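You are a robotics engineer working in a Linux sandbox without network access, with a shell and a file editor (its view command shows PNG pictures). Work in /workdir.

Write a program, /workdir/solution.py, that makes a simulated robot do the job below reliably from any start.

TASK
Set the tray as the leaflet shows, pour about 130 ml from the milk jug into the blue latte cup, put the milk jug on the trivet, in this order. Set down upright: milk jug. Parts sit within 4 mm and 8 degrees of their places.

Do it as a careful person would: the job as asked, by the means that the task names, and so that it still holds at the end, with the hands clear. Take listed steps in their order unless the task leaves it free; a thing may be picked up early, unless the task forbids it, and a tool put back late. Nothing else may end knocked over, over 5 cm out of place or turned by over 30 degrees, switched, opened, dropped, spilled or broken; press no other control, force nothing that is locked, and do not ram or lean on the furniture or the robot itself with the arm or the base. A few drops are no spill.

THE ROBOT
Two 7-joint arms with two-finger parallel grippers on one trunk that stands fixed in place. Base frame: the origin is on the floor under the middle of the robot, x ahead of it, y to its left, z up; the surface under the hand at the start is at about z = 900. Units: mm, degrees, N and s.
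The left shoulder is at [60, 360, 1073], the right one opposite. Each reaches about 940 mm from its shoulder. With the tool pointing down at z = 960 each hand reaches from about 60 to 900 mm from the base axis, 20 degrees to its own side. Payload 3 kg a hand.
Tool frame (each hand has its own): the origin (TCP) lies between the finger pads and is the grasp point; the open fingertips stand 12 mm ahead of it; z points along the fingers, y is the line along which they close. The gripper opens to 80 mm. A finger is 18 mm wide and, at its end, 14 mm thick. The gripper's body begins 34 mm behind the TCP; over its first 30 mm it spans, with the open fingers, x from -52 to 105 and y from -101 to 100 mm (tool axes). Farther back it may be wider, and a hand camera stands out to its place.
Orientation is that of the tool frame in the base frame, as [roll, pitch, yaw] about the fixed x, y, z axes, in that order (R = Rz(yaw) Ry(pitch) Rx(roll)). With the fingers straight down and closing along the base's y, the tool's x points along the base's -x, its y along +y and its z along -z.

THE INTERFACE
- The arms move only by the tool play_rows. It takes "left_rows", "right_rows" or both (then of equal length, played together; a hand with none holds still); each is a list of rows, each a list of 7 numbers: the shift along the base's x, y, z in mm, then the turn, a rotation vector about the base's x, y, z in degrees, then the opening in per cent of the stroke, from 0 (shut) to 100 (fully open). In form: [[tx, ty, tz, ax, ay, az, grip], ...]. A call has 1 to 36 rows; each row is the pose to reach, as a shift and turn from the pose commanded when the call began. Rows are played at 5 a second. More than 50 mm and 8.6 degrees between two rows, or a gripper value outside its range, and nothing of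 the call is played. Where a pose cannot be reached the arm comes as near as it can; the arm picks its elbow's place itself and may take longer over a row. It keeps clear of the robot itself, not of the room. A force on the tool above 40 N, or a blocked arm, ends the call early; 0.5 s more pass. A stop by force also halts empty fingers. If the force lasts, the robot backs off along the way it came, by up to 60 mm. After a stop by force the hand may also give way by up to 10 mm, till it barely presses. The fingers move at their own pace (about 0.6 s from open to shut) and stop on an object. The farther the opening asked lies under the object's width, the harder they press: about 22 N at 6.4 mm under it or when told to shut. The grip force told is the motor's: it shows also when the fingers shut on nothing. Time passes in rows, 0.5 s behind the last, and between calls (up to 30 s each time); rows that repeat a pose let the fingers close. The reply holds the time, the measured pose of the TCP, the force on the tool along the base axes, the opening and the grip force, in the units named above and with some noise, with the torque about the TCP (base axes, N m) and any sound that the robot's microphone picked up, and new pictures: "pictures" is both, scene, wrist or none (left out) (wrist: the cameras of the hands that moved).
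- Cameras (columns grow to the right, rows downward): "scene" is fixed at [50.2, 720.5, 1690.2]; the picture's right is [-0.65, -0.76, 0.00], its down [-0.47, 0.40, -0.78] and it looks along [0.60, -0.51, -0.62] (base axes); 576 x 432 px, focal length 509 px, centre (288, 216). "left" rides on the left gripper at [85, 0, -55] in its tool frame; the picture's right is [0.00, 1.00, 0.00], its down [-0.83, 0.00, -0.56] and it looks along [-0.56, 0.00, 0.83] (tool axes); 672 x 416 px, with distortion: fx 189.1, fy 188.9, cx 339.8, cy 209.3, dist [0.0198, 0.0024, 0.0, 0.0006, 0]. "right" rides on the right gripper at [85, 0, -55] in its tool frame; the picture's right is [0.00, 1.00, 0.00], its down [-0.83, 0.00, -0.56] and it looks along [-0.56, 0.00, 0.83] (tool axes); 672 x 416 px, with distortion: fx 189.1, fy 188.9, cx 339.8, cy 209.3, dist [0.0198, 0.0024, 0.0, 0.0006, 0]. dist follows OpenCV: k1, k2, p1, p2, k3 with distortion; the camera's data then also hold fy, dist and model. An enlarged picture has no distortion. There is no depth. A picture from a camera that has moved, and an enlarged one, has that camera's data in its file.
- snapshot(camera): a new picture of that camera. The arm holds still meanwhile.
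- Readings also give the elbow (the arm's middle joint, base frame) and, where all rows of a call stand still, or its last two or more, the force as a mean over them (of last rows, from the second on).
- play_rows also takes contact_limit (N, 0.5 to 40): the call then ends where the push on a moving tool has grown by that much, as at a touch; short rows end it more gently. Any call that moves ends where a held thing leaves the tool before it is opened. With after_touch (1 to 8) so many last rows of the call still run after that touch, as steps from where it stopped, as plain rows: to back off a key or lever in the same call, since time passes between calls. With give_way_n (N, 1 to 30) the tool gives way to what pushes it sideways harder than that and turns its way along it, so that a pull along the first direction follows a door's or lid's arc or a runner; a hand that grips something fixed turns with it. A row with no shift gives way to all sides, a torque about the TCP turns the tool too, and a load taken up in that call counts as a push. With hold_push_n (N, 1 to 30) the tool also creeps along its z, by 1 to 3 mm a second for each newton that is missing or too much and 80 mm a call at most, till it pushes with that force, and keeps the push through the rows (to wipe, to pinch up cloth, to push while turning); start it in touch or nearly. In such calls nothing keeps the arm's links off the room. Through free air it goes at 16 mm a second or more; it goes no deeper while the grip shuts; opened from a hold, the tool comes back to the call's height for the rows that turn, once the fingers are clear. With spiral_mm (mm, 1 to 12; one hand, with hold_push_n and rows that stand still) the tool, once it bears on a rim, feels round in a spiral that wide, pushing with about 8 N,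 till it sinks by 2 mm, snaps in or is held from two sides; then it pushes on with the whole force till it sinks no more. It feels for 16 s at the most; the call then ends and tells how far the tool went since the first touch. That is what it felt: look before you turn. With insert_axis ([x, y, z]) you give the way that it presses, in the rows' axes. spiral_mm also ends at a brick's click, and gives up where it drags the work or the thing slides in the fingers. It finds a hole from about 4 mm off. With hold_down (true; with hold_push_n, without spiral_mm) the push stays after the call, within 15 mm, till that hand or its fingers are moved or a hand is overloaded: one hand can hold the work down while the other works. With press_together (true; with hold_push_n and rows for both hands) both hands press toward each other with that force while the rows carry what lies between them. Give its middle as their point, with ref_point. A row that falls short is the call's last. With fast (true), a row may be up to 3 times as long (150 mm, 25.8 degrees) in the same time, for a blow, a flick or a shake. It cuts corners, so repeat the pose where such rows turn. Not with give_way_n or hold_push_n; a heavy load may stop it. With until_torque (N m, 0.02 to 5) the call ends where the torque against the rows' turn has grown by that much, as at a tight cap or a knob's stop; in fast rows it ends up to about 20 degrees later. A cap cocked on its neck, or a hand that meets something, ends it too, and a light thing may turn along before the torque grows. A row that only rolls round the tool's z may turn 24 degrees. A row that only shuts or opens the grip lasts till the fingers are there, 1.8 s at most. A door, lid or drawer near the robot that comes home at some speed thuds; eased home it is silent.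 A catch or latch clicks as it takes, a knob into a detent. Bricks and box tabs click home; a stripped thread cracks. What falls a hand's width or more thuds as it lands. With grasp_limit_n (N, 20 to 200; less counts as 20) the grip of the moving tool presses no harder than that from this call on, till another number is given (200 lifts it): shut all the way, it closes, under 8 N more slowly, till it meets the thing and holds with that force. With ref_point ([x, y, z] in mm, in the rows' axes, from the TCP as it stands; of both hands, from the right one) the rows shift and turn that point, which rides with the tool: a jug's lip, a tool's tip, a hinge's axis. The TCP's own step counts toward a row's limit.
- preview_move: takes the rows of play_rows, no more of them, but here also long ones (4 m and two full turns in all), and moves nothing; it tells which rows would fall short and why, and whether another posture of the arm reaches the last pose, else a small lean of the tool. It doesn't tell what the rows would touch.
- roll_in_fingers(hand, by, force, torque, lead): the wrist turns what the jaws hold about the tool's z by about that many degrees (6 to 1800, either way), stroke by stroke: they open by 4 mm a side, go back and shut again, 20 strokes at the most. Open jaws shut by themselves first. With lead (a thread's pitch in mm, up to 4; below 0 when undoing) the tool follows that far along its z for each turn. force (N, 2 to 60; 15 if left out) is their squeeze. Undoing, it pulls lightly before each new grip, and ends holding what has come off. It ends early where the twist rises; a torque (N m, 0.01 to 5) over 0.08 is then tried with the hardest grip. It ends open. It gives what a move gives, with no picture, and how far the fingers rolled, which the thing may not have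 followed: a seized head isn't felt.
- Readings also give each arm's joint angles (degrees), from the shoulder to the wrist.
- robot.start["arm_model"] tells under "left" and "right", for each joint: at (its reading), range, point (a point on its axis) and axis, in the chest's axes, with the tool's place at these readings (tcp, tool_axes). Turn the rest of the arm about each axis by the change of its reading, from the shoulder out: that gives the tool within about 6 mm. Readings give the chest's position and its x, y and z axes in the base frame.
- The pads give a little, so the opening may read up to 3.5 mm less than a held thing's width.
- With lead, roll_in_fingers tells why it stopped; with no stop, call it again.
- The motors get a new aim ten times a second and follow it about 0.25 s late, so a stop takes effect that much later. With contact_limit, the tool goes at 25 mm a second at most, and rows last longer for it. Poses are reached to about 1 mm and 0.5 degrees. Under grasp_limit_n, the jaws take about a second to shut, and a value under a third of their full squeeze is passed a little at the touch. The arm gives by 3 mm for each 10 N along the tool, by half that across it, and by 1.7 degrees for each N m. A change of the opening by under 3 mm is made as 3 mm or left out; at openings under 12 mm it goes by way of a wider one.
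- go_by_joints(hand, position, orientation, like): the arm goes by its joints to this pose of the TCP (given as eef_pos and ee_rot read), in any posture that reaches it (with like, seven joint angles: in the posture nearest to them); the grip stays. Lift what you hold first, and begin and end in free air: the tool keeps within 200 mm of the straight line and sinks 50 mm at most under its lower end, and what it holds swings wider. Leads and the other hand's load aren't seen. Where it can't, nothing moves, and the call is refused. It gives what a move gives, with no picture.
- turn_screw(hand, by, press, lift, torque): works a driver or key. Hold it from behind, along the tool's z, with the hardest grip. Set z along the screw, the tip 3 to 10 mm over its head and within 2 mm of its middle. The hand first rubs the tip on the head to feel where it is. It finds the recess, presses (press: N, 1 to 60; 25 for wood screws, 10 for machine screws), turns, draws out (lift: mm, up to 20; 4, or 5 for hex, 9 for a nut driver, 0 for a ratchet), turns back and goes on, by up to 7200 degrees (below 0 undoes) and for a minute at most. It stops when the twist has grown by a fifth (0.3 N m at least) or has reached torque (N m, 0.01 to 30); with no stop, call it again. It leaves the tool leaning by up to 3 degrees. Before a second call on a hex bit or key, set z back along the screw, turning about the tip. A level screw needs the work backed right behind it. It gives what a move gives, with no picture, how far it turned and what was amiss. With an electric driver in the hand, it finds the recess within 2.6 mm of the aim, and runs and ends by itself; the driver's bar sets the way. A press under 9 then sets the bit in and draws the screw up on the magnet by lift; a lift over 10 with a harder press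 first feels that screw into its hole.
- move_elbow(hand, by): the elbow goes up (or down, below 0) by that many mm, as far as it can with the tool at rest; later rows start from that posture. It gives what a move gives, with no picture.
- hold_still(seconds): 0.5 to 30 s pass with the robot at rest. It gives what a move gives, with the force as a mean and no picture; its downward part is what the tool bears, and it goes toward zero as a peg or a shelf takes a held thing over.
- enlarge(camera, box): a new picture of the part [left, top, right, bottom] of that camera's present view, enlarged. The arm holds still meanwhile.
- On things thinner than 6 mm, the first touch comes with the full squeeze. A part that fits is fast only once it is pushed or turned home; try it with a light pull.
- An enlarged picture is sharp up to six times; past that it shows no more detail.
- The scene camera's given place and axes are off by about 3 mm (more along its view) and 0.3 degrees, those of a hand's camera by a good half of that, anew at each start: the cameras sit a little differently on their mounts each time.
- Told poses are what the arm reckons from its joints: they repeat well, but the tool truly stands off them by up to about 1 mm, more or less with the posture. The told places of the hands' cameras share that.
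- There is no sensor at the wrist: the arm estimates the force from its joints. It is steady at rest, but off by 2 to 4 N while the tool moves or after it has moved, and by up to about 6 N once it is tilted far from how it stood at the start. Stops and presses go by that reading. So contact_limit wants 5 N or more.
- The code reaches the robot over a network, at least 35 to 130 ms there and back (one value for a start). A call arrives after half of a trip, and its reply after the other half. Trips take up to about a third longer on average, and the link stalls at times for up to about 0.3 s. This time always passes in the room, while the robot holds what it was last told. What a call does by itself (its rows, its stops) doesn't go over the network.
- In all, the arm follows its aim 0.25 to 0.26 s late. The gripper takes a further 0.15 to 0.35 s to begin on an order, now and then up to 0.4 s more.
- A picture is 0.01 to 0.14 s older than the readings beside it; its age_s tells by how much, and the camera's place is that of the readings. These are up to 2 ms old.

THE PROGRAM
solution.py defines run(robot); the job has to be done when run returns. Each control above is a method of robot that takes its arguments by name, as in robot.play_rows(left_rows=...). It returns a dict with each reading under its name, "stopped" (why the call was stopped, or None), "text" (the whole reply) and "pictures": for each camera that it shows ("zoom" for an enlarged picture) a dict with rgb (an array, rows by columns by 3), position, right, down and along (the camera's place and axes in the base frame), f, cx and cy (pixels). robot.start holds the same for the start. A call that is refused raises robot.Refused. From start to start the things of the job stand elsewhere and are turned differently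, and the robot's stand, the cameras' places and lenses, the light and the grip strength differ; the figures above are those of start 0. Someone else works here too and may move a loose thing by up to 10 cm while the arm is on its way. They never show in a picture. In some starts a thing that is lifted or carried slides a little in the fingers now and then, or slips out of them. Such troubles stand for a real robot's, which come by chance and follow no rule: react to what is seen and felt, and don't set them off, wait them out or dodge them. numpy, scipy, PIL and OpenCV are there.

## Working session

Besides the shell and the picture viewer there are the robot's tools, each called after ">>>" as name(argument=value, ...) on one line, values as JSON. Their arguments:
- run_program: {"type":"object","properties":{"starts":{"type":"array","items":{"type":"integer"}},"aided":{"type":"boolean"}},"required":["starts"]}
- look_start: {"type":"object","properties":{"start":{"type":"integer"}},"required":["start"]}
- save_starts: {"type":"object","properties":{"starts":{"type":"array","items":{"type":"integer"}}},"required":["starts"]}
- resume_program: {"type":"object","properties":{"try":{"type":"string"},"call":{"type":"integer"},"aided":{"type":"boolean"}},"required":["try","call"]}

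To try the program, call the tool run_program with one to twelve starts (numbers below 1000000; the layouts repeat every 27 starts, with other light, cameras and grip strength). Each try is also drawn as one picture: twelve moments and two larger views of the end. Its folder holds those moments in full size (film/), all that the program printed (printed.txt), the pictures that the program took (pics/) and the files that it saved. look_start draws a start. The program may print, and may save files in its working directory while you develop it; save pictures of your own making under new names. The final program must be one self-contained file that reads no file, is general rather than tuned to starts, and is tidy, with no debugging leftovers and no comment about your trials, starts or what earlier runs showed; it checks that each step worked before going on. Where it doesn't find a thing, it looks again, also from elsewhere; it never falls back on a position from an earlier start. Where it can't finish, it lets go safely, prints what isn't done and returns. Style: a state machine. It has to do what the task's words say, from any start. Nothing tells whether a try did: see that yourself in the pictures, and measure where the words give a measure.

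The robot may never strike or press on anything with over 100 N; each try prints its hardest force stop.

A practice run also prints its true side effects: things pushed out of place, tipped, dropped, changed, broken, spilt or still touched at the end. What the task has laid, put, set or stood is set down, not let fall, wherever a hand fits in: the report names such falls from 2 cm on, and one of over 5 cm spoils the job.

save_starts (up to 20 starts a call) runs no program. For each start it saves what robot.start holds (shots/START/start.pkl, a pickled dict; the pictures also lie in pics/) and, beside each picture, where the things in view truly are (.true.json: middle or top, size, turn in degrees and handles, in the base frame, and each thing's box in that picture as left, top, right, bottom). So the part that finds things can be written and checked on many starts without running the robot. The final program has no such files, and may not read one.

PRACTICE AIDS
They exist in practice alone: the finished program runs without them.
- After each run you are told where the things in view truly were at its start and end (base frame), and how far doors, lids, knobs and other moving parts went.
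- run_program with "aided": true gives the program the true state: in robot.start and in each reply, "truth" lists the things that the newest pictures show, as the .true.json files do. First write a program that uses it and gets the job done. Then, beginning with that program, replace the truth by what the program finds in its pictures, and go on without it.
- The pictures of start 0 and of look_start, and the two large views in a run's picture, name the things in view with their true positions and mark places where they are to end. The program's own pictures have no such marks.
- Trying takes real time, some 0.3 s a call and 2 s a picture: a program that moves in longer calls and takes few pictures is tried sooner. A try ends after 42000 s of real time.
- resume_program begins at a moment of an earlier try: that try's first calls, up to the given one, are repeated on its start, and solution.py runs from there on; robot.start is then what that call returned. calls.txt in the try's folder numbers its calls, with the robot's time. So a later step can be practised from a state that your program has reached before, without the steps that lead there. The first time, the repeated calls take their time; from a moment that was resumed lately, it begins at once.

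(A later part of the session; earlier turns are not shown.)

```bash
cd /workdir; cat src/80_pour.py src/90_service.py; cat dev/y0.py
```

```text
# ---------------------------------------------------------------- pouring

MILK = 130.0
SPOUT = vec(-57.5, 0, 108)
WATCH_FROM = [(-20, 200, 330), (-90, 220, 300), (30, 150, 380)]


def cup_radius(height):
    return 35.1 + 0.176 * height


def cup_volume(height):
    """Millilitres up to that height, from an arbitrary mark."""
    return np.pi * cup_radius(height) ** 3 / (3 * 0.176) / 1000


def drink_level(view, cup, blinds, lowest):
    """The height in the cup at which the drink meets the dark wall, and how clearly that shows."""
    heights, ring = np.arange(lowest, 62, 0.25), oval(1.0)[:-1:2]

    def rings(outward):
        flat = (cup_radius(heights) + outward)[:, None, None] * ring
        return np.concatenate([flat, np.broadcast_to(heights[:, None, None], flat.shape[:2] + (1,))], -1)

    points, eye = rings(0), apply(inverse(cup), view.eye[None])[0]
    at_rim = points + (eye - points) * (65 - points[..., 2:]) / (eye[2] - points[..., 2:])
    seen = (length(at_rim[..., :2]) < 44) & view.shows(apply(cup, points), blinds)
    inner, outer = [view.colours(view.project(apply(cup, rings(outward))), 0.7) for outward in (-0.6, 0.6)]
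    step = np.clip(inner[..., 0] - outer[..., 0], -0.4, 0.4)
    clearness = (step * seen).sum(1) / np.maximum(seen.sum(1), 16)
    peak = np.argmax(clearness)
    weights = np.maximum(clearness - 0.7 * clearness[peak], 0) * (np.abs(heights - heights[peak]) < 2.5) + 1e-12
    return np.average(heights, weights=weights), clearness[peak]


def pouring(cup, heading, tilt):
    """Poses of the jug, tilted toward the heading with its spout low over the cup.

    It swings round to that heading while it is still dry, which spares the wrist at both ends of the tilt.
    """
    heading = heading + np.interp(tilt, (0, 40), (18, 0))
    forward = np.interp(tilt, (0, 20, 40, 55), (-56, -31, -17, -15))
    height = np.interp(tilt, (0, 20, 40, 55, 75), (140, 127, 105, 90, 86))
    return frame(place_of(cup)) @ rz(heading) @ shift(forward, 0, height) @ rz(180) @ ry(-tilt) @ frame(-SPOUT)


class Pourer:
    """Pours with the right hand while the left hand's camera watches the drink rise."""

    FLOW = 9.0          # ml a second
    PER_DEGREE = 8.5    # ml that the jug gives for each degree
    LAG = 0.8           # seconds that the milk runs on after a picture, if the jug goes back at once
    DRY_TILT, FULL_TILT = 34.0, 77.0

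    def __init__(self, scout):
        self.scout, self.room = scout, scout.room
        self.watcher, self.arm = scout.arms
        self.espresso, self.milk, self.tilt, self.heading = None, 0.0, self.DRY_TILT, 0.0
        self.posts = 0

    @property
    def is_done(self):
        return self.milk > 0.92 * MILK

    def post_watcher(self):
        cup = place_of(self.room.pose(CUP))
        eye, self.posts = cup + WATCH_FROM[self.posts % len(WATCH_FROM)], self.posts + 1
        if not self.scout.post(self.watcher, eye, square(cup + 50 * UP, 60)):
            raise Trouble("there is no place to watch the cup from")

    def measure(self, find_cup=False):
        """Reads how much milk is in the cup. Returns the time of the reading."""
        views = self.scout.close_ups(CUP, self.room.pose(CUP), [self.watcher])
        if not views or find_cup and not self.scout.track(CUP, [self.watcher], views):
            raise Lost(CUP)
        lowest = 12 if self.espresso is None else self.espresso - 1.5
        level, clearness = drink_level(views[0], self.room.pose(CUP), self.scout.blinds(CUP), lowest)
        if clearness < 0.015:
            raise Trouble("the drink's level doesn't show")
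        if self.espresso is None:
            self.espresso = level
        self.milk = cup_volume(level) - cup_volume(self.espresso)
        return self.arm.link.readings["time_s"]

    def tools(self, tilts, heading=None):
        heading = self.heading if heading is None else heading
        return pouring(self.room.pose(CUP), heading, vec(tilts)) @ inverse(self.arm.in_hand)

    def cost(self, heading):
        """What it takes to pour toward that heading. The last degrees of the tilt may be out of reach, at a price."""
        arm, solids, tilts = self.arm, self.room.solids([JUG, CUP]), np.arange(0, 73, 4)
        path = self.tools(tilts, heading)
        cost, joints = arm.kinematics.rate(arm.joints, path[:1], arm.in_hand)
        stance = Stance(arm.kinematics, joints[0], path[0], arm.opening, JUG, arm.in_hand)
        if clearance(solids, apply(path, stance.skin)).min() < 0:
            return np.inf
        history = stance.along(path)[0]
        strain = np.minimum(arm.kinematics.strain(history), np.where(tilts > 60, 4, np.inf))
        return cost[0] + strain.max() + strain.mean() + stance.crowding(path, history, solids)

    def come_up(self):
        """Brings the jug beside the cup and tilts it as far as it stays dry."""
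        self.measure(find_cup=True)
        headings = np.arange(-40.0, 30, 5)
        for self.heading in headings[cheapest(vec([self.cost(heading) for heading in headings]), 3)]:
            if self.room.move(self.arm, self.tools([0]), 0.45):
                return
        raise Trouble("there is no way to pour")

    def pour(self):
        """Tilts on so that the milk runs evenly, and back just before there is enough."""
        arm = self.arm
        self.tilt = max(self.DRY_TILT, self.tilt - 10)
        try:
            arm.follow(self.tools(np.linspace(0, self.tilt, 12)), 0.4)
            then, flow, hold = self.measure(find_cup=True), 0.0, 0.0
            while self.tilt < self.FULL_TILT:
                before, step = self.milk, min(1.3 * flow / self.PER_DEGREE + 0.2 * (self.FLOW - flow), 2.0)
                self.tilt += max(step, 0)
                if arm.play(self.tools([self.tilt - max(step, 0) / 2, self.tilt])):
                    raise Stopped("the pouring arm was stopped")
                now = self.measure()
                flow, cycle, then = (flow + 2 * max(self.milk - before, 0) / (now - then)) / 3, now - then, now
                hold = (MILK - self.milk) / max(flow, 2) - self.LAG
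                if hold < cycle:
                    break
            rows = [self.tilt] * int(np.clip(round(5 * hold), 0, 8))
            arm.play(self.tools(rows + [self.tilt - back for back in (6, 13, 19, 23)]))
        finally:
            tilt = tilt_of(self.room.pose(JUG))
            arm.follow(self.tools(np.linspace(tilt, 0, 12)), 0.45)
        self.measure(find_cup=True)
# ---------------------------------------------------------------- the job

SURVEY, INSPECTION = "survey", "inspection"
PATIENCE = 6


class Service:
    """The job as a state machine: each state is a method that returns the next state."""

    def __init__(self, robot):
        link = Link(robot)
        self.room = Room([Arm(link, side) for side in ("left", "right")])
        self.scout = Scout(self.room)
        self.pourer = Pourer(self.scout)
        self.step, self.errand = SURVEY, None
        self.done, self.given_up, self.lost = set(), set(), []
        self.setbacks = dict.fromkeys([SURVEY, INSPECTION, *PLACES], 0)
        self.bumped = False

    def run(self):
        state = self.choose_step
        while state:
            try:
                state = state()
            except Trouble as trouble:
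                state = self.take_setback(trouble)
        self.report()

    def choose_step(self):
        """The first step that is neither done nor given up. The tray is inspected before the pour and at the end."""
        self.errand = None
        steps = [SURVEY, *PLACES]
        steps.insert(len(steps) - (JUG not in self.done), INSPECTION)
        self.step = next((step for step in steps if step not in self.done | self.given_up), None)
        if self.step is None or SURVEY in self.given_up:
            return self.finish
        if self.step in (SURVEY, INSPECTION):
            return self.survey if self.step == SURVEY else self.inspect
        needed = CUP if self.step == JUG else PLACES[self.step][0]
        if needed in PLACES and self.room.offset(needed)[0] > 12:
            self.given_up.add(self.step)
            return self.choose_step
        must_turn = self.step == JUG and not JugErrand.is_ready(self.room)
        self.errand = JugTurning(self.scout) if must_turn else errand_for(self.step, self.scout)
        return self.plan

    def survey(self):
        self.scout.survey()
        self.done.add(SURVEY)
        return self.choose_step

    def plan(self):
        if not self.errand.plan(self.setbacks[self.step]):
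            for arm in self.room.arms:
                self.room.park(arm)
            if not self.errand.plan(self.setbacks[self.step]):
                self.lost.append(self.step)
                raise Trouble(f"there is no way to take the {self.step}")
        return self.approach

    def must_pour(self):
        return isinstance(self.errand, JugErrand) and not self.pourer.is_done

    def approach(self):
        if self.must_pour():
            self.pourer.post_watcher()
        else:
            self.errand.make_room()
        self.errand.approach()
        return self.take

    def take(self):
        self.errand.take()
        return self.pour if self.must_pour() else self.carry

    def pour(self):
        self.pourer.come_up()
        self.errand.make_sure()
        self.pourer.pour()
        if not self.pourer.is_done:
            raise Trouble(f"only {self.pourer.milk:.0f} ml are in the cup")
        self.errand.make_room()
        self.errand.make_sure()
        return self.carry

    def carry(self):
        self.errand.carry()
        return self.set_down

    def set_down(self):
        self.errand.set_down()
        return self.check

    def check(self):
        if not self.errand.check():
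            raise Trouble(f"the {self.step} doesn't sit right")
        if not isinstance(self.errand, JugTurning):
            self.done.add(self.step)
            self.done.discard(INSPECTION)
        return self.choose_step

    def inspect(self):
        """Looks over what has been placed; what has since left its place is to be done again."""
        placed = [name for name in PLACES if name in self.done]
        self.scout.review([TRAY] + [name for name in placed if name != JUG])
        if JUG in placed:
            self.scout.review([JUG])
        self.done -= {name for name in placed if not errand_for(name, self.scout).is_in_place(2.0)}
        self.done.add(INSPECTION)
        return self.choose_step

    def take_setback(self, trouble):
        print(f"{self.step or 'end'}: {trouble}")
        if self.step is None:
            return None
        self.setbacks[self.step] += 1
        self.bumped |= isinstance(trouble, Stopped)
        if isinstance(trouble, Lost):
            self.lost.append(trouble.name)
        return self.recover if self.setbacks[self.step] < 2 * PATIENCE else self.finish

    def recover(self):
        """Gets the hand into a safe state: clear of the things, or with its load securely held."""
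        errand, worn_out = self.errand, self.setbacks[self.step] >= PATIENCE
        if errand and errand.arm:
            if errand.arm.held and not errand.holds():
                self.lost.append(errand.name)
                self.bumped = False
            elif errand.arm.held and not worn_out and not errand.engaged:
                return self.search
            elif errand.arm.held:
                errand.put_back()
                self.lost.append(errand.name)
            errand.release(self.room.pose(errand.name))
        if worn_out:
            self.given_up.add(self.step)
            self.lost.clear()
        return self.search

    def search(self):
        """Finds again what is missing; after a bump, looks everything over."""
        if self.bumped and SURVEY in self.done:
            self.bumped = False
            for name in [name for name in self.room.poses if not self.room.holder(name)]:
                self.scout.review([name])
        while self.lost:
            self.scout.find_again(self.lost[0])
            self.lost = [name for name in self.lost if name != self.lost[0]]
        if not (self.errand and self.errand.arm and self.errand.arm.held):
            return self.choose_step
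        if self.must_pour():
            self.pourer.post_watcher()
            return self.pour
        self.errand.make_room()
        return self.carry

    def finish(self):
        self.step = None
        if self.errand and self.errand.arm and self.errand.arm.held:
            self.errand.put_back()
        for arm in self.room.arms:
            self.room.park(arm)
        for arm in self.room.arms:
            self.room.move(arm, [arm.home])

    def report(self):
        undone = [f"the {name} is not in its place" for name in PLACES if name not in self.done]
        if not self.pourer.is_done:
            undone.append("the milk is not poured")
        print("Not done: " + "; ".join(undone) if undone else f"Done, with {self.pourer.milk:.0f} ml of milk.")


def run(robot):
    Service(robot).run()
# dev overlay: logs pictures, truth and errors to files; the logic stays unaided
import pickle,time,traceback
np.set_printoptions(precision=1,suppress=True,linewidth=200)
SIZE_Z={TRAY:16,TRIVET:8,SAUCER:21,BISCUIT_DISH:22,SUGAR_DISH:19,BISCUIT:19,SUGAR:16,SPOON:8,CUP:65,JUG:110}
OFFX={CUP:17.5,JUG:9}
SHORT={TRAY:'tray',TRIVET:'trivet',SAUCER:'saucer',BISCUIT_DISH:'green',SUGAR_DISH:'blue',BISCUIT:'biscuit',SUGAR:'lump',SPOON:'spoon',CUP:'cup',JUG:'jug',MACHINE:'machine'}
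class D: log=[]; T={}; n=0; tag=''; lines=[]; link=None; job=None; scores=[]; states=[]; trace=[]
def say(*a): D.lines.append(f"{D.n:3d} {D.link.readings['time_s']:6.1f} "+' '.join(str(x) for x in a))
_call=Link.call
def _note(r):
    tr=r.get('truth')
    for t in (tr['things'] if isinstance(tr,dict) else tr or []):
        old=D.T.get(t['name']); D.T[t['name']]=t
        if old and t['name'] in SHORT and D.job and not D.job.room.holder(t['name']) and not (D.job.errand and D.job.errand.name==t['name'] and D.job.errand.lifted is not None) and length(vec(old['centre'])-t['centre'])>2.5: say('  TRUTH MOVED',SHORT[t['name']],old['centre'],t['centre'],'yaw',old['yaw'],t['yaw'],'tilt',t['tilt'])
def call(s,name,**a):
    D.link=s; r=_call(s,name,**a); D.n+=1; _note(r)
    D.trace.append(dict(n=D.n,name=name,args={k:(v[-1],len(v)) if k.endswith('_rows') else v for k,v in a.items()},state={k:v for k,v in s.readings.items() if k not in('pictures','truth','text','arm_model')},T={k:(t['centre'],t['yaw'],t['tilt']) for k,t in D.T.items() if k in SHORT},text=r.get('text','')[-300:] if r.get('stopped') or name=='move_elbow' else ''))
    if r.get('stopped'): say('  stopped:',r['stopped'])
    if name=='enlarge':
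        p=r['pictures']['zoom']; arm=[x for x in D.job.room.arms if x.side==a['camera']][0]
        D.log.append(dict(pic={**p,'rgb':None,'png':cv2.imencode('.png',p['rgb'])[1]},hand=a['camera'],tag=D.tag,truth=r.get('truth'),call=D.n,offset=arm.camera.offset,white=arm.camera.white,
            beliefs={n:D.job.room.pose(n) for n in D.job.room.poses},held=[x.held for x in D.job.room.arms],state={k:v for k,v in s.readings.items() if k not in('pictures','truth','text','arm_model')}))
    return r
Link.call=call
def err(name,P):
    t=D.T.get(name)
    if not t: return f'at {place_of(P)} tilt {tilt_of(P):.0f}'
    tt=t['tilt'] if name!=SUGAR else abs(wrapped(t['tilt'],90))
    return f"err {at(P,OFFX.get(name,0),0,SIZE_Z[name]/2)-vec(t['centre'])} tilt {tilt_of(P):.1f}/{tt:.0f}"+(f" yaw {wrapped(yaw_of(P)-t['yaw'],90 if name==SUGAR else 360):.1f}" if len(LOOKS[name].spins)>1 else '')
_bf=best_fit
def best_fit(*a,**k):
    r=_bf(*a,**k); D.scores+=[r[1],r[2]]; return r
_track=Scout.track
def track(s,name,arms,views=None):
    D.tag='track '+SHORT[name]; D.scores=[]; b=s.room.pose(name); r=_track(s,name,arms,views); P=s.room.pose(name); h=s.room.holder(name)
    say(f'  #{len(D.log)-1} track',SHORT[name],''.join(a.side[0] for a in arms),r,'/'.join('%.2f'%x for x in D.scores),'moved %.1f'%length(place_of(P)-place_of(b)),err(name,P),f'held o={h.opening}' if h else ''); return r
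Scout.track=track
_spot=Scout.spot; _cu=Scout.close_ups; _credit=Scout.credit; _search=search; _identify=identify
def spot(s,name,views,middle,half):
    global search,identify
    D.tag='spot '+SHORT[name]; t0=time.process_time(); txt=[]
    def good(P): t=D.T.get(name); return '' if not t else '*' if length(at(P,OFFX.get(name,0),0,SIZE_Z[name]/2)-vec(t['centre']))<6 else '!'
    def search(*a):
        global identify
        F=_search(*a); txt.extend('%.2f%s'%(m*s.credit(name,p),good(p)) for p,m in sorted(F,key=lambda f:-f[1]*s.credit(name,f[0]))[:4]); txt.append('|')
        def identify(*a): p,m=_identify(*a); txt.append('%.2f%s'%(m,good(p))); return p,m
        return F
    try: r=_spot(s,name,views,middle,half)
    finally: search,identify=_search,_identify
    say(f'  #{len(D.log)-1} spot',SHORT[name],r,*txt,err(name,s.room.poses[name]) if r else '','cpu %.1f'%(time.process_time()-t0)); D.tag='tile'; return r
Scout.spot=spot
_sm=Scout.spot_machine
def sm(s,g):
    r=_sm(s,g); t=D.T.get('power button'); say('  machine',r,place_of(s.room.machine) if r else '',t and t['centre']); return r
Scout.spot_machine=sm
_dl=drink_level
def drink_level(*a):
    r=_dl(*a); p=D.job.pourer; say(f'  #{len(D.log)-1} level %.2f clear %.3f milk %.1f tilt %.1f'%(*r,cup_volume(r[0])-cup_volume(p.espresso or r[0]),tilt_of(D.job.room.pose(JUG))),'true tilt',D.T.get(JUG,{}).get('tilt'),'o',p.arm.opening); return r
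_ip=Errand.is_in_place
def ip(s,l=1.0):
    r=_ip(s,l); txt=''
    if D.T:
        def tp(n): t=D.T[n]; return frame(t['centre'])@rz(t['yaw'])@shift(-OFFX.get(n,0),0,-SIZE_Z[n]/2)
        b,pl,per=PLACES[s.name]; G=frame(place_of(tp(b)))@rz(D.T[TRAY]['yaw'])@pl; E=inverse(G)@tp(s.name)
        txt=f"TRUE {place_of(E)} yaw {wrapped(yaw_of(E),per) if per else 0:.1f} tilt {D.T[s.name]['tilt']}"
    say('  placed',SHORT[s.name],r,s.room.offset(s.name),txt); return r
Errand.is_in_place=ip
def wrap(n):
    f=getattr(Service,n)
    def g(s,*a):
        e=s.errand; arm=e and e.arm; D.tag=n
        if n=='take_setback': say('SETBACK',a[0])
        elif n not in('plan','choose_step'): say(n,SHORT.get(s.step,s.step),*((arm.side,'o',arm.opening,'q',arm.joints.round().astype(int)) if arm else ()))
        if n=='approach': D.states.append((D.n,dict(poses=dict(s.room.poses),machine=s.room.machine,done=set(s.done),cams=[(a.camera.mount,a.camera.offset,a.camera.white) for a in s.room.arms])))
        return f(s,*a)
    setattr(Service,n,g)
for n in 'survey plan approach take pour carry set_down check inspect take_setback recover search finish'.split(): wrap(n)
def run(robot):
    _note(robot.start); D.job=job=Service(robot); D.link=job.room.arms[0].link; D.link.readings.setdefault('time_s',0)
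    try: job.run()
    except Exception: say(traceback.format_exc()); raise
    finally:
        say('end cpu %.0f'%time.process_time()); open('dev.txt','w').write('\n'.join(D.lines)+'\n'); pickle.dump(D.log,open('log.pkl','wb')); pickle.dump(D.trace,open('trace.pkl','wb'))
```

```bash
cd /workdir; ls; ls runs* 2>/dev/null | tail -30; cat dev/b2.py; cat dev/retrack.py; cat dev/ov.py; cat dev/tr.py; cat dev/logs.py; cat dev/ed.py; cat dev/pt.sh; cat dev/plan_test.py
```

```text
__pycache__
dev
pics
runs
shots
solution.py
src
src_ctx3
start0
tmp
002_start1
004_start0
005_start0
006_start0
007_start0
008_start0
009_start0
010_start0
011_start0
012_start0
013_start0
013_start1
013_start10
013_start11
013_start2
013_start3
013_start4
013_start5
013_start6
013_start7
013_start8
013_start9
014_start0
015_start0
016_start0
017_start0
017_start18
017_start5
# offline access to src/*.py and the y0 logs
import glob,sys,pickle,json,os
sys.path.insert(0,'/workdir/dev')
for f in sorted(glob.glob('/workdir/src/*.py')): exec(compile(open(f).read(),f,'exec'))
from logs import load,sheet
np.set_printoptions(precision=2,suppress=True,linewidth=200)
SIZE_Z={TRAY:16,TRIVET:8,SAUCER:21,BISCUIT_DISH:22,SUGAR_DISH:19,BISCUIT:19,SUGAR:16,SPOON:8,CUP:65,JUG:110}
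OFFX={CUP:17.5,JUG:9}
NAME={'tray':TRAY,'trivet':TRIVET,'saucer':SAUCER,'green':BISCUIT_DISH,'blue':SUGAR_DISH,'biscuit':BISCUIT,'lump':SUGAR,'spoon':SPOON,'cup':CUP,'jug':JUG}
def things(e):
    tr=e.get('truth') or []
    return {t['name']:t for t in (tr['things'] if isinstance(tr,dict) else tr)}
def true_pose(t): return frame(t['centre'])@rz(t['yaw'])@shift(-OFFX.get(t['name'],0),0,-SIZE_Z[t['name']]/2)
def tool_of(e):
    s,h=e['state'],e['hand']
    return frame(s[h+'_eef_pos'],Rotation.from_euler('xyz',s[h+'_ee_rot'],degrees=True).as_matrix())
def view_of(e):
    v=View(e['pic'],tool_of(e),e['state'][e['hand']+'_opening'],e['offset'],e['white']); v.raw=e['pic']['rgb']; return v
def blinds_of(e,name):
    return [s.placed(P) for n,P in e['beliefs'].items() if n not in(name,PLACES.get(name,(None,))[0]) for s in SHAPES[n]]
def overlay(v,look,poses,size=440,solids=(),margin=1.15,around=None,gamma=0.65):
    poses=np.reshape(poses,(-1,4,4))
    u=v.project(look.seen_from(poses[:1],v.eye)[0][0] if around is None else around); lo,hi=u.min(0),u.max(0); c=(lo+hi)/2; k=size/max((hi-lo).max()*margin,20)
    M=np.array([[k,0,size/2-k*c[0]],[0,k,size/2-k*c[1]]]); im=cv2.warpAffine((255*(v.raw/255)**gamma).astype(np.uint8),M,(size,size),flags=cv2.INTER_CUBIC)
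    for P,col in zip(poses,((255,0,0),(0,255,0),(255,255,0))):
        p,a,w=look.seen_from(P[None],v.eye); ok=(w[0]>0.05)&v.shows(p[0],solids); u=v.project(p[0])
        for q in u[ok]: cv2.circle(im,tuple(((M[:,:2]@q+M[:,2])*16).astype(int)),20,col,-1,cv2.LINE_AA,4)
    return im
# retrack.py RUN thing [true|belief|off]: replays track() on the logged close-ups
from b2 import *
import types
def groups(L,short):
    G=[]
    for i,e in enumerate(L):
        if e['tag']=='track '+short or (short=='cup' and e['tag']=='pour'):
            if G and G[-1][-1]==i-1 and L[i-1]['call']==e['call']-1 and L[i-1]['hand']!=e['hand'] and len(G[-1])<2: G[-1].append(i)
            else: G.append([i])
    return G
def retrack(L,g,n,belief):
    e=L[g[0]]; room=Room([types.SimpleNamespace(held=h,pose=np.eye(4),in_hand=e['beliefs'].get(h)) for h in e['held']]); room.poses=dict(e['beliefs']); room.poses[n]=belief
    if room.holder(n): room.holder(n).in_hand=belief
    global best_fit
    S=[]; bf=best_fit
    def best_fit(*a,**k): r=bf(*a,**k); S.append('%.2f %.2f'%r[1:]); return r
    try: r=Scout(room).track(n,None,[view_of(L[i]) for i in g])
    finally: best_fit=bf
    return r,room.pose(n),S
def truth_at(L,i):
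    T={}
    for f in L[:i+1]: T.update(things(f))
    return T
def err(n,P,t): return f"err {at(P,OFFX.get(n,0),0,SIZE_Z[n]/2)-vec(t['centre'])} tilt {tilt_of(P):.1f}/{t['tilt']:.0f} yaw {wrapped(yaw_of(P)-t['yaw'],90 if n==SUGAR else 360):.1f}"
if __name__=='__main__':
    L=load(sys.argv[1]); n=NAME[sys.argv[2]]; mode=sys.argv[3]; np.set_printoptions(precision=1)
    for g in groups(L,sys.argv[2])[:int(sys.argv[4]) if len(sys.argv)>4 else 99]:
        t=truth_at(L,g[-1])[n]; B=L[g[0]]['beliefs'][n]
        if mode=='yaw': B=B@rz(t['yaw']-yaw_of(B))
        r,P,S=retrack(L,g,n,B); print(g,''.join(L[i]['hand'][0] for i in g),r,S,err(n,P,t))
# ov.py RUN thing idx... : truth (red) and later belief (green) on the pictures
from b2 import *
L=load(sys.argv[1]); n=NAME[sys.argv[2]]; ims=[]; lab=[]
for i in map(int,sys.argv[3:]):
    e=L[i]; T={}
    for f in L[:i+1]: T.update(things(f))
    j=i+1
    while j<len(L)-1 and L[j]['call']==L[j-1]['call']+1 and L[j]['hand']!=e['hand'] and L[j]['tag']==e['tag']: j+=1
    B=L[min(j,len(L)-1)]['beliefs'].get(n)
    ims.append(overlay(view_of(e),LOOKS[n],[true_pose(T[n])]+([B] if B is not None else []),solids=blinds_of(e,n))); lab.append(f"{i} {e['hand']} {e['tag']}")
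sheet(ims,min(len(ims),4),w=440,labels=lab)
# tr.py RUN from to [thing]
import pickle,sys,numpy as np
T=pickle.load(open(f'/workdir/runs/{sys.argv[1]}/trace.pkl','rb'))
for t in T:
    if int(sys.argv[2])<=t['n']<=int(sys.argv[3]) and t['name']!='enlarge':
        a=t['args']; h='left' if 'left_rows' in a or a.get('hand')=='left' else 'right'; s=t['state']; r=a.get(h+'_rows')
        th=[f"{k[:12]} {v}" for k,v in t['T'].items() if len(sys.argv)>4 and k.endswith(sys.argv[4])]
        print(t['n'],'%.1f'%s['time_s'],h[0],(f"x{r[1]} g{r[0][6]*.8:.0f}" if r else t['name']),'T' if 'contact_limit' in a else '',s[h+'_eef_pos'],'F',s[h+'_contact_force'],'o',s[h+'_opening'],'gf',s[h+'_grip_force'],*(['q',np.round(s[h+'_joint angles']).astype(int)] if len(sys.argv)<5 else th),t['text'][-150:])
import pickle,cv2,numpy as np,sys
def load(run):
    L=pickle.load(open(f'/workdir/runs/{run}/log.pkl','rb'))
    for e in L:
        p=e['pic']
        if p and p.get('rgb') is None: p['rgb']=cv2.imdecode(p['png'],1)
    return L
def sheet(imgs,cols,w=448,out='/workdir/tmp/a.png',labels=None):
    ims=[]
    for i,im in enumerate(imgs):
        im=np.clip(im,0,255).astype(np.uint8)
        if im.ndim==2: im=np.dstack([im]*3)
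        im=cv2.resize(im,(w,round(w*imgs[0].shape[0]/imgs[0].shape[1])),interpolation=cv2.INTER_AREA if im.shape[1]>w else cv2.INTER_LINEAR).copy()
        if labels: cv2.putText(im,str(labels[i]),(3,13),0,0.45,(255,255,0),1)
        ims.append(im)
    while len(ims)%cols: ims.append(0*ims[0])
    cv2.imwrite(out,np.vstack([np.hstack(ims[i:i+cols]) for i in range(0,len(ims),cols)])[...,::-1])
if __name__=='__main__':
    L=load(sys.argv[1]); idx=[int(a) for a in sys.argv[3:]]
    if not idx: print([(i,e['hand'][0],e['tag']) for i,e in enumerate(L)])
    else: sheet([L[i]['pic']['rgb'] for i in idx],int(sys.argv[2]),w=min(672,1800//int(sys.argv[2])),labels=[f"{i} {L[i]['hand']} {L[i]['tag']}" for i in idx])
def sub(f,a,b,n=1):
    f='/workdir/'+f; s=open(f).read(); assert s.count(a)>=1,('missing',f,a)
    if n==1: assert s.count(a)==1,('several',f,a,s.count(a))
    open(f,'w').write(s.replace(a,b))
cd /workdir; export OMP_NUM_THREADS=1 OPENBLAS_NUM_THREADS=1
(python3 ${1:-dev/plan_test.py} $(seq 0 13) > tmp/o1 2>&1 &  python3 ${1:-dev/plan_test.py} $(seq 14 26) > tmp/o2 2>&1; wait); cat tmp/o1 tmp/o2 | cut -c1-200 | uniq | sed 's/Done, with.*//' | paste -s -d' ' | sed 's/ calls [0-9]* relax [0-9]* t [0-9]* cpu \([0-9]*\) */\n/g; s/  */ /g' | cut -c1-330
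# whole state machine on a kinematic fake, vision replaced by truth
import sys,time; sys.path.insert(0,'/workdir/dev')
from fake import *
S=load(); np.set_printoptions(precision=1,suppress=True,linewidth=200)
SIZE_Z={S.TRAY:16,'crockery board':19,S.TRIVET:8,S.SAUCER:21,S.BISCUIT_DISH:22,S.SUGAR_DISH:19,S.BISCUIT:19,S.SUGAR:16,S.SPOON:8,S.CUP:65,S.JUG:110}
OFFX={S.CUP:17.5,S.JUG:9}; BOARD='crockery board'
WID={S.SAUCER:2,S.BISCUIT_DISH:56.6,S.SUGAR_DISH:46.7,S.BISCUIT:30.8,S.SUGAR:15,S.SPOON:8.9,S.CUP:4.9,S.JUG:2.9}
def true_pose(t,d=None):
    n=t['name']; T=S.frame(t['centre']); tilt=t['tilt'] if n!=S.SUGAR else abs(S.wrapped(t['tilt'],90))
    if tilt>1 and d is not None: T=T@S.turn(np.cross(S.UP,d)*tilt)
    return T@S.rz(t['yaw'])@S.shift(-OFFX.get(n,0),0,-SIZE_Z[n]/2)
def truth(T):
    B=true_pose(T[BOARD]) if BOARD in T else true_pose(T[S.SPOON])@S.shift(41,82,0); P={}
    for n in S.SHAPES:
        l=S.apply(S.inverse(B),S.vec(T[n]['centre'])[None])[0]; k=int(abs(l[1])-120>abs(l[0])-155); P[n]=true_pose(T[n],B[:3,k]*np.sign(l[k]))
    j=T[S.JUG]['centre']; pb=T.get('power button',{'centre':(j[0]+137,j[1]+188)})['centre']
    return P,S.shift(pb[0],pb[1],900)
WHY=[]; _kc=S.crowding
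def crowding(solids,points,radius=0.0):
    c=_kc(solids,points,radius)
    if np.isinf(c) and V>1:
        for s in solids:
            if np.isinf(_kc([s],points,radius)):
                g=s.gap(points).min(1)-radius; WHY.append(f"r{radius} solid {S.place_of(s.pose).round()} {s.half.round()} ends {g[0]:.0f} {g[-1]:.0f} min {g.min():.0f}@{g.argmin()}"); break
    return c
S.crowding=crowding
class F2(Fake):
    def play_rows(s,**k):
        r=super().play_rows(**k); s.calls+=1
        for h in('left','right'):
            if h+'_rows' in k and k[h+'_rows'][-1][6]==0:
                e=s.job.errand; s.r[h+'_opening']=17.9 if isinstance(e,S.JugTurning) else WID[e.name]
        return dict(s.r)
    def go_by_joints(s,hand,position,orientation,like):
        P=S.frame(position,S.Rotation.from_euler('xyz',orientation,degrees=True).as_matrix()); s.relaxed+=1
        H,_=s.K[hand].track(S.vec(like),np.array([[P]*4])); s.set(hand,H[0,-1]); return dict(s.r)
    def move_elbow(s,hand,by):
        K=s.K[hand]; q=np.array(s.r[hand+'_joint angles']); P=K.forward(q[None])[0][0]
        for _ in range(200):
            pose,pts,ax=K.forward(q[None]); J=np.concatenate([np.cross(ax,S.place_of(pose)[:,None]-pts)/300,ax],2)[0]
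            n=np.linalg.svd(J.T)[2][-1]; d=K.forward((q+n*.5)[None])[1][0,3,2]-pts[0,3,2]
            if abs(d)<0.1: break
            q=K.track(q+n*np.sign(d),P[None,None])[0][0,0]
        s.set(hand,q); return dict(s.r)
def one(n,change=None):
    r=F2(S,n); r.calls=r.relaxed=0; P,M=truth(r.T); out=[]
    if change: change(P)
    S.Camera.view=lambda s,p:None; S.Camera.calibrate=lambda s,a,c:None
    def spot(s,name,*a):
        if name not in s.room.poses: s.room.note(name,P[name])
        return True
    S.Scout.spot=spot; S.Scout.track=lambda s,*a:True
    def sm(s,g): s.room.machine=M; return True
    S.Scout.spot_machine=sm
    def measure(s,find_cup=False):
        s.milk=max(s.milk,8.5*(s.tilt-55)+(10 if find_cup and s.milk else 0)); return r.r['time_s']
    S.Pourer.measure=measure
    job=r.job=S.Service(r); ap=job.approach
    def approach():
        e=job.errand; t=S.tilt_of(e.pick(e.resting_pose(),e.grasp)@S.EMPTY); out.append(f"{e.arm.side[0]}{t:.0f}"); return ap()
    job.approach=approach
    post=S.Scout.post
    def p2(s,arm,eye,pts):
        ok=post(s,arm,eye,pts); d=S.length(S.place_of(arm.pose@arm.camera.mount)-eye)
        if not ok or d>(100 if V else 170): out.append(f"[{arm.side[0]} post {ok} {d:.0f}]")
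        return ok
    S.Scout.post=p2
    t0=time.time(); print(n,end=' ')
    try: job.run()
    finally: S.Scout.post=post
    print('   ',*out,'hd',job.pourer.heading,'strain %.1f'%r.worst,'calls',r.calls,'relax',r.relaxed,'t %.0f'%r.r['time_s'],'cpu %.0f'%(time.time()-t0),flush=True)
    return job
V=0
if __name__=='__main__':
    for n in sys.argv[1:]: one(int(n))
```

```bash
cd /workdir; export OMP_NUM_THREADS=1 OPENBLAS_NUM_THREADS=1; grep -n "spoon" runs/017_start18/dev.txt | cut -c1-170 | tail -12; grep -n -A14 "set_down spoon" runs/017_start18/dev.txt | cut -c1-170 | head -40
```

```text
167:357  479.1 carry spoon left o 9.1 q [  5  -2  21 140   1  42 -63]
168:358  480.0 set_down spoon left o 9.1 q [  5  -2  21 140   2  43 -63]
175:372  492.9 recover spoon left o 9.1 q [  5  -2  21 140   2  43 -63]
176:373  492.9   #185 track spoon l True 0.73/0.30/0.72/0.30 moved 0.4 err [-0.3 -1.1 -0.8] tilt 0.6/0 yaw -0.1 held o=9.1
177:373  492.9 search spoon left o 9.1 q [  5  -2  21 140   2  43 -63]
178:375  500.7 carry spoon left o 9.1 q [  5  -2  21 140   2  42 -63]
179:376  501.5 set_down spoon left o 9.1 q [  5  -2  21 140   1  42 -63]
186:389  514.4 recover spoon left o 9.1 q [  5  -2  21 140   1  42 -63]
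187:390  514.4   #195 track spoon l True 0.74/0.32/0.74/0.32 moved 0.5 err [ 0.2 -0.6 -0.6] tilt 0.4/0 yaw -0.4 held o=9.1
189:391  522.4 recover spoon left o 9.1 q [164 -70 -93 102 -70  84  -7]
190:392  522.4   #196 track spoon l True 0.62/0.26/0.60/0.25 moved 1.0 err [ 1.3 -0.4 -1.4] tilt 1.9/1 yaw 0.9 held o=9.1
192:395  527.9 search spoon left o 20.2 q [164 -72 -89 101 -72  88  -6]
124:290  399.1 set_down spoon left o 9.1 q [  5  -2  22 140   1  42 -63]
125-291  399.1   #135 track tray l None  moved 0.0 err [-0.6 -0.3 -0.7] tilt 0.2/0 yaw -0.3 
126-294  402.5   #137 track tray lr False 0.32/0.02/0.32/0.02 moved 0.0 err [-0.6 -0.3 -0.7] tilt 0.2/0 yaw -0.3 
127-297  404.7   #139 spot tray False 0.16! |  cpu 0.9
128-300  407.9   #141 spot tray False 0.14! 0.05! |  cpu 1.7
129-303  411.8   #143 spot tray False 0.20! 0.14! 0.12! |  cpu 1.6
130-303  411.8 SETBACK can't find the serving board
131-303  411.8 recover spoon left o 9.1 q [  5  -2  22 140   1  42 -63]
132-304  411.8   #144 track spoon l True 0.73/0.31/0.74/0.32 moved 0.8 err [-0.3 -0.5 -1.2] tilt 0.6/1 yaw -0.5 held o=9.1
133-304  411.8 search spoon left o 9.1 q [  5  -2  22 140   1  42 -63]
134-306  418.2 carry spoon left o 9.1 q [  5  -2  22 140   1  42 -63]
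135:307  419.1 set_down spoon left o 9.1 q [  5  -2  21 140   2  42 -64]
136-308  419.1   #145 track tray l None  moved 0.0 err [-0.6 -0.3 -0.7] tilt 0.2/0 yaw -0.3 
137-311  422.5   #147 track tray lr False 0.31/0.02/0.31/0.02 moved 0.0 err [-0.6 -0.3 -0.7] tilt 0.2/0 yaw -0.3 
138-314  424.7   #149 spot tray False 0.16! |  cpu 0.9
139-317  427.9   #151 spot tray False 0.14! 0.14! |  cpu 1.6
140-320  431.9   #153 spot tray False 0.20! 0.11! 0.04! |  cpu 1.6
141-320  431.9 SETBACK can't find the serving board
142-320  431.9 recover spoon left o 9.1 q [  5  -2  21 140   2  42 -64]
143-321  431.9   #154 track spoon l True 0.72/0.30/0.72/0.30 moved 0.5 err [-0.2 -0.6 -1.5] tilt 0.3/0 yaw 0.4 held o=9.1
144-321  431.9 search spoon left o 9.1 q [  5  -2  21 140   2  42 -64]
145-323  438.4 carry spoon left o 9.1 q [  5  -2  21 140   2  42 -64]
146:324  439.2 set_down spoon left o 9.1 q [  5  -2  21 140   2  42 -63]
147-325  439.2   #155 track tray l None  moved 0.0 err [-0.6 -0.3 -0.7] tilt 0.2/0 yaw -0.3 
148-328  442.8   #157 track tray lr False 0.32/0.02/0.33/0.02 moved 0.0 err [-0.6 -0.3 -0.7] tilt 0.2/0 yaw -0.3 
149-331  445.0   #159 spot tray False 0.12! |  cpu 0.9
150-334  448.2   #161 spot tray False 0.12! 0.04! |  cpu 1.6
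151-337  452.1   #163 spot tray False 0.22! 0.13! 0.09! |  cpu 1.6
152-337  452.1 SETBACK can't find the serving board
153-337  452.1 recover spoon left o 9.1 q [  5  -2  21 140   2  42 -63]
154-338  452.1   #164 track spoon l True 0.72/0.31/0.74/0.31 moved 0.6 err [-0.2 -0.8 -1.1] tilt 0.4/0 yaw -0.0 held o=9.1
155-338  452.1 search spoon left o 9.1 q [  5  -2  21 140   2  42 -63]
156-340  458.6 carry spoon left o 9.1 q [  5  -2  21 140   2  42 -63]
157:341  459.5 set_down spoon left o 9.1 q [  5  -2  21 139   1  43 -63]
158-342  459.5   #165 track tray l None  moved 0.0 err [-0.6 -0.3 -0.7] tilt 0.2/0 yaw -0.3 
159-345  462.9   #167 track tray lr False 0.31/0.02/0.31/0.02 moved 0.0 err [-0.6 -0.3 -0.7] tilt 0.2/0 yaw -0.3 
160-348  465.2   #169 spot tray False 0.05! |  cpu 0.9
161-351  468.4   #171 spot tray False 0.13! 0.06! |  cpu 1.7
162-354  472.4   #173 spot tray False 0.21! 0.10! 0.09! |  cpu 1.8
163-354  472.4 SETBACK can't find the serving board
```

```bash
cd /workdir; export OMP_NUM_THREADS=1 OPENBLAS_NUM_THREADS=1; python3 dev/ov.py 017_start18 tray 135 136 137; cp tmp/a.png tmp/b.png; python3 dev/logs.py 017_start18 3 135 136 137
```

```text
(no output)
```

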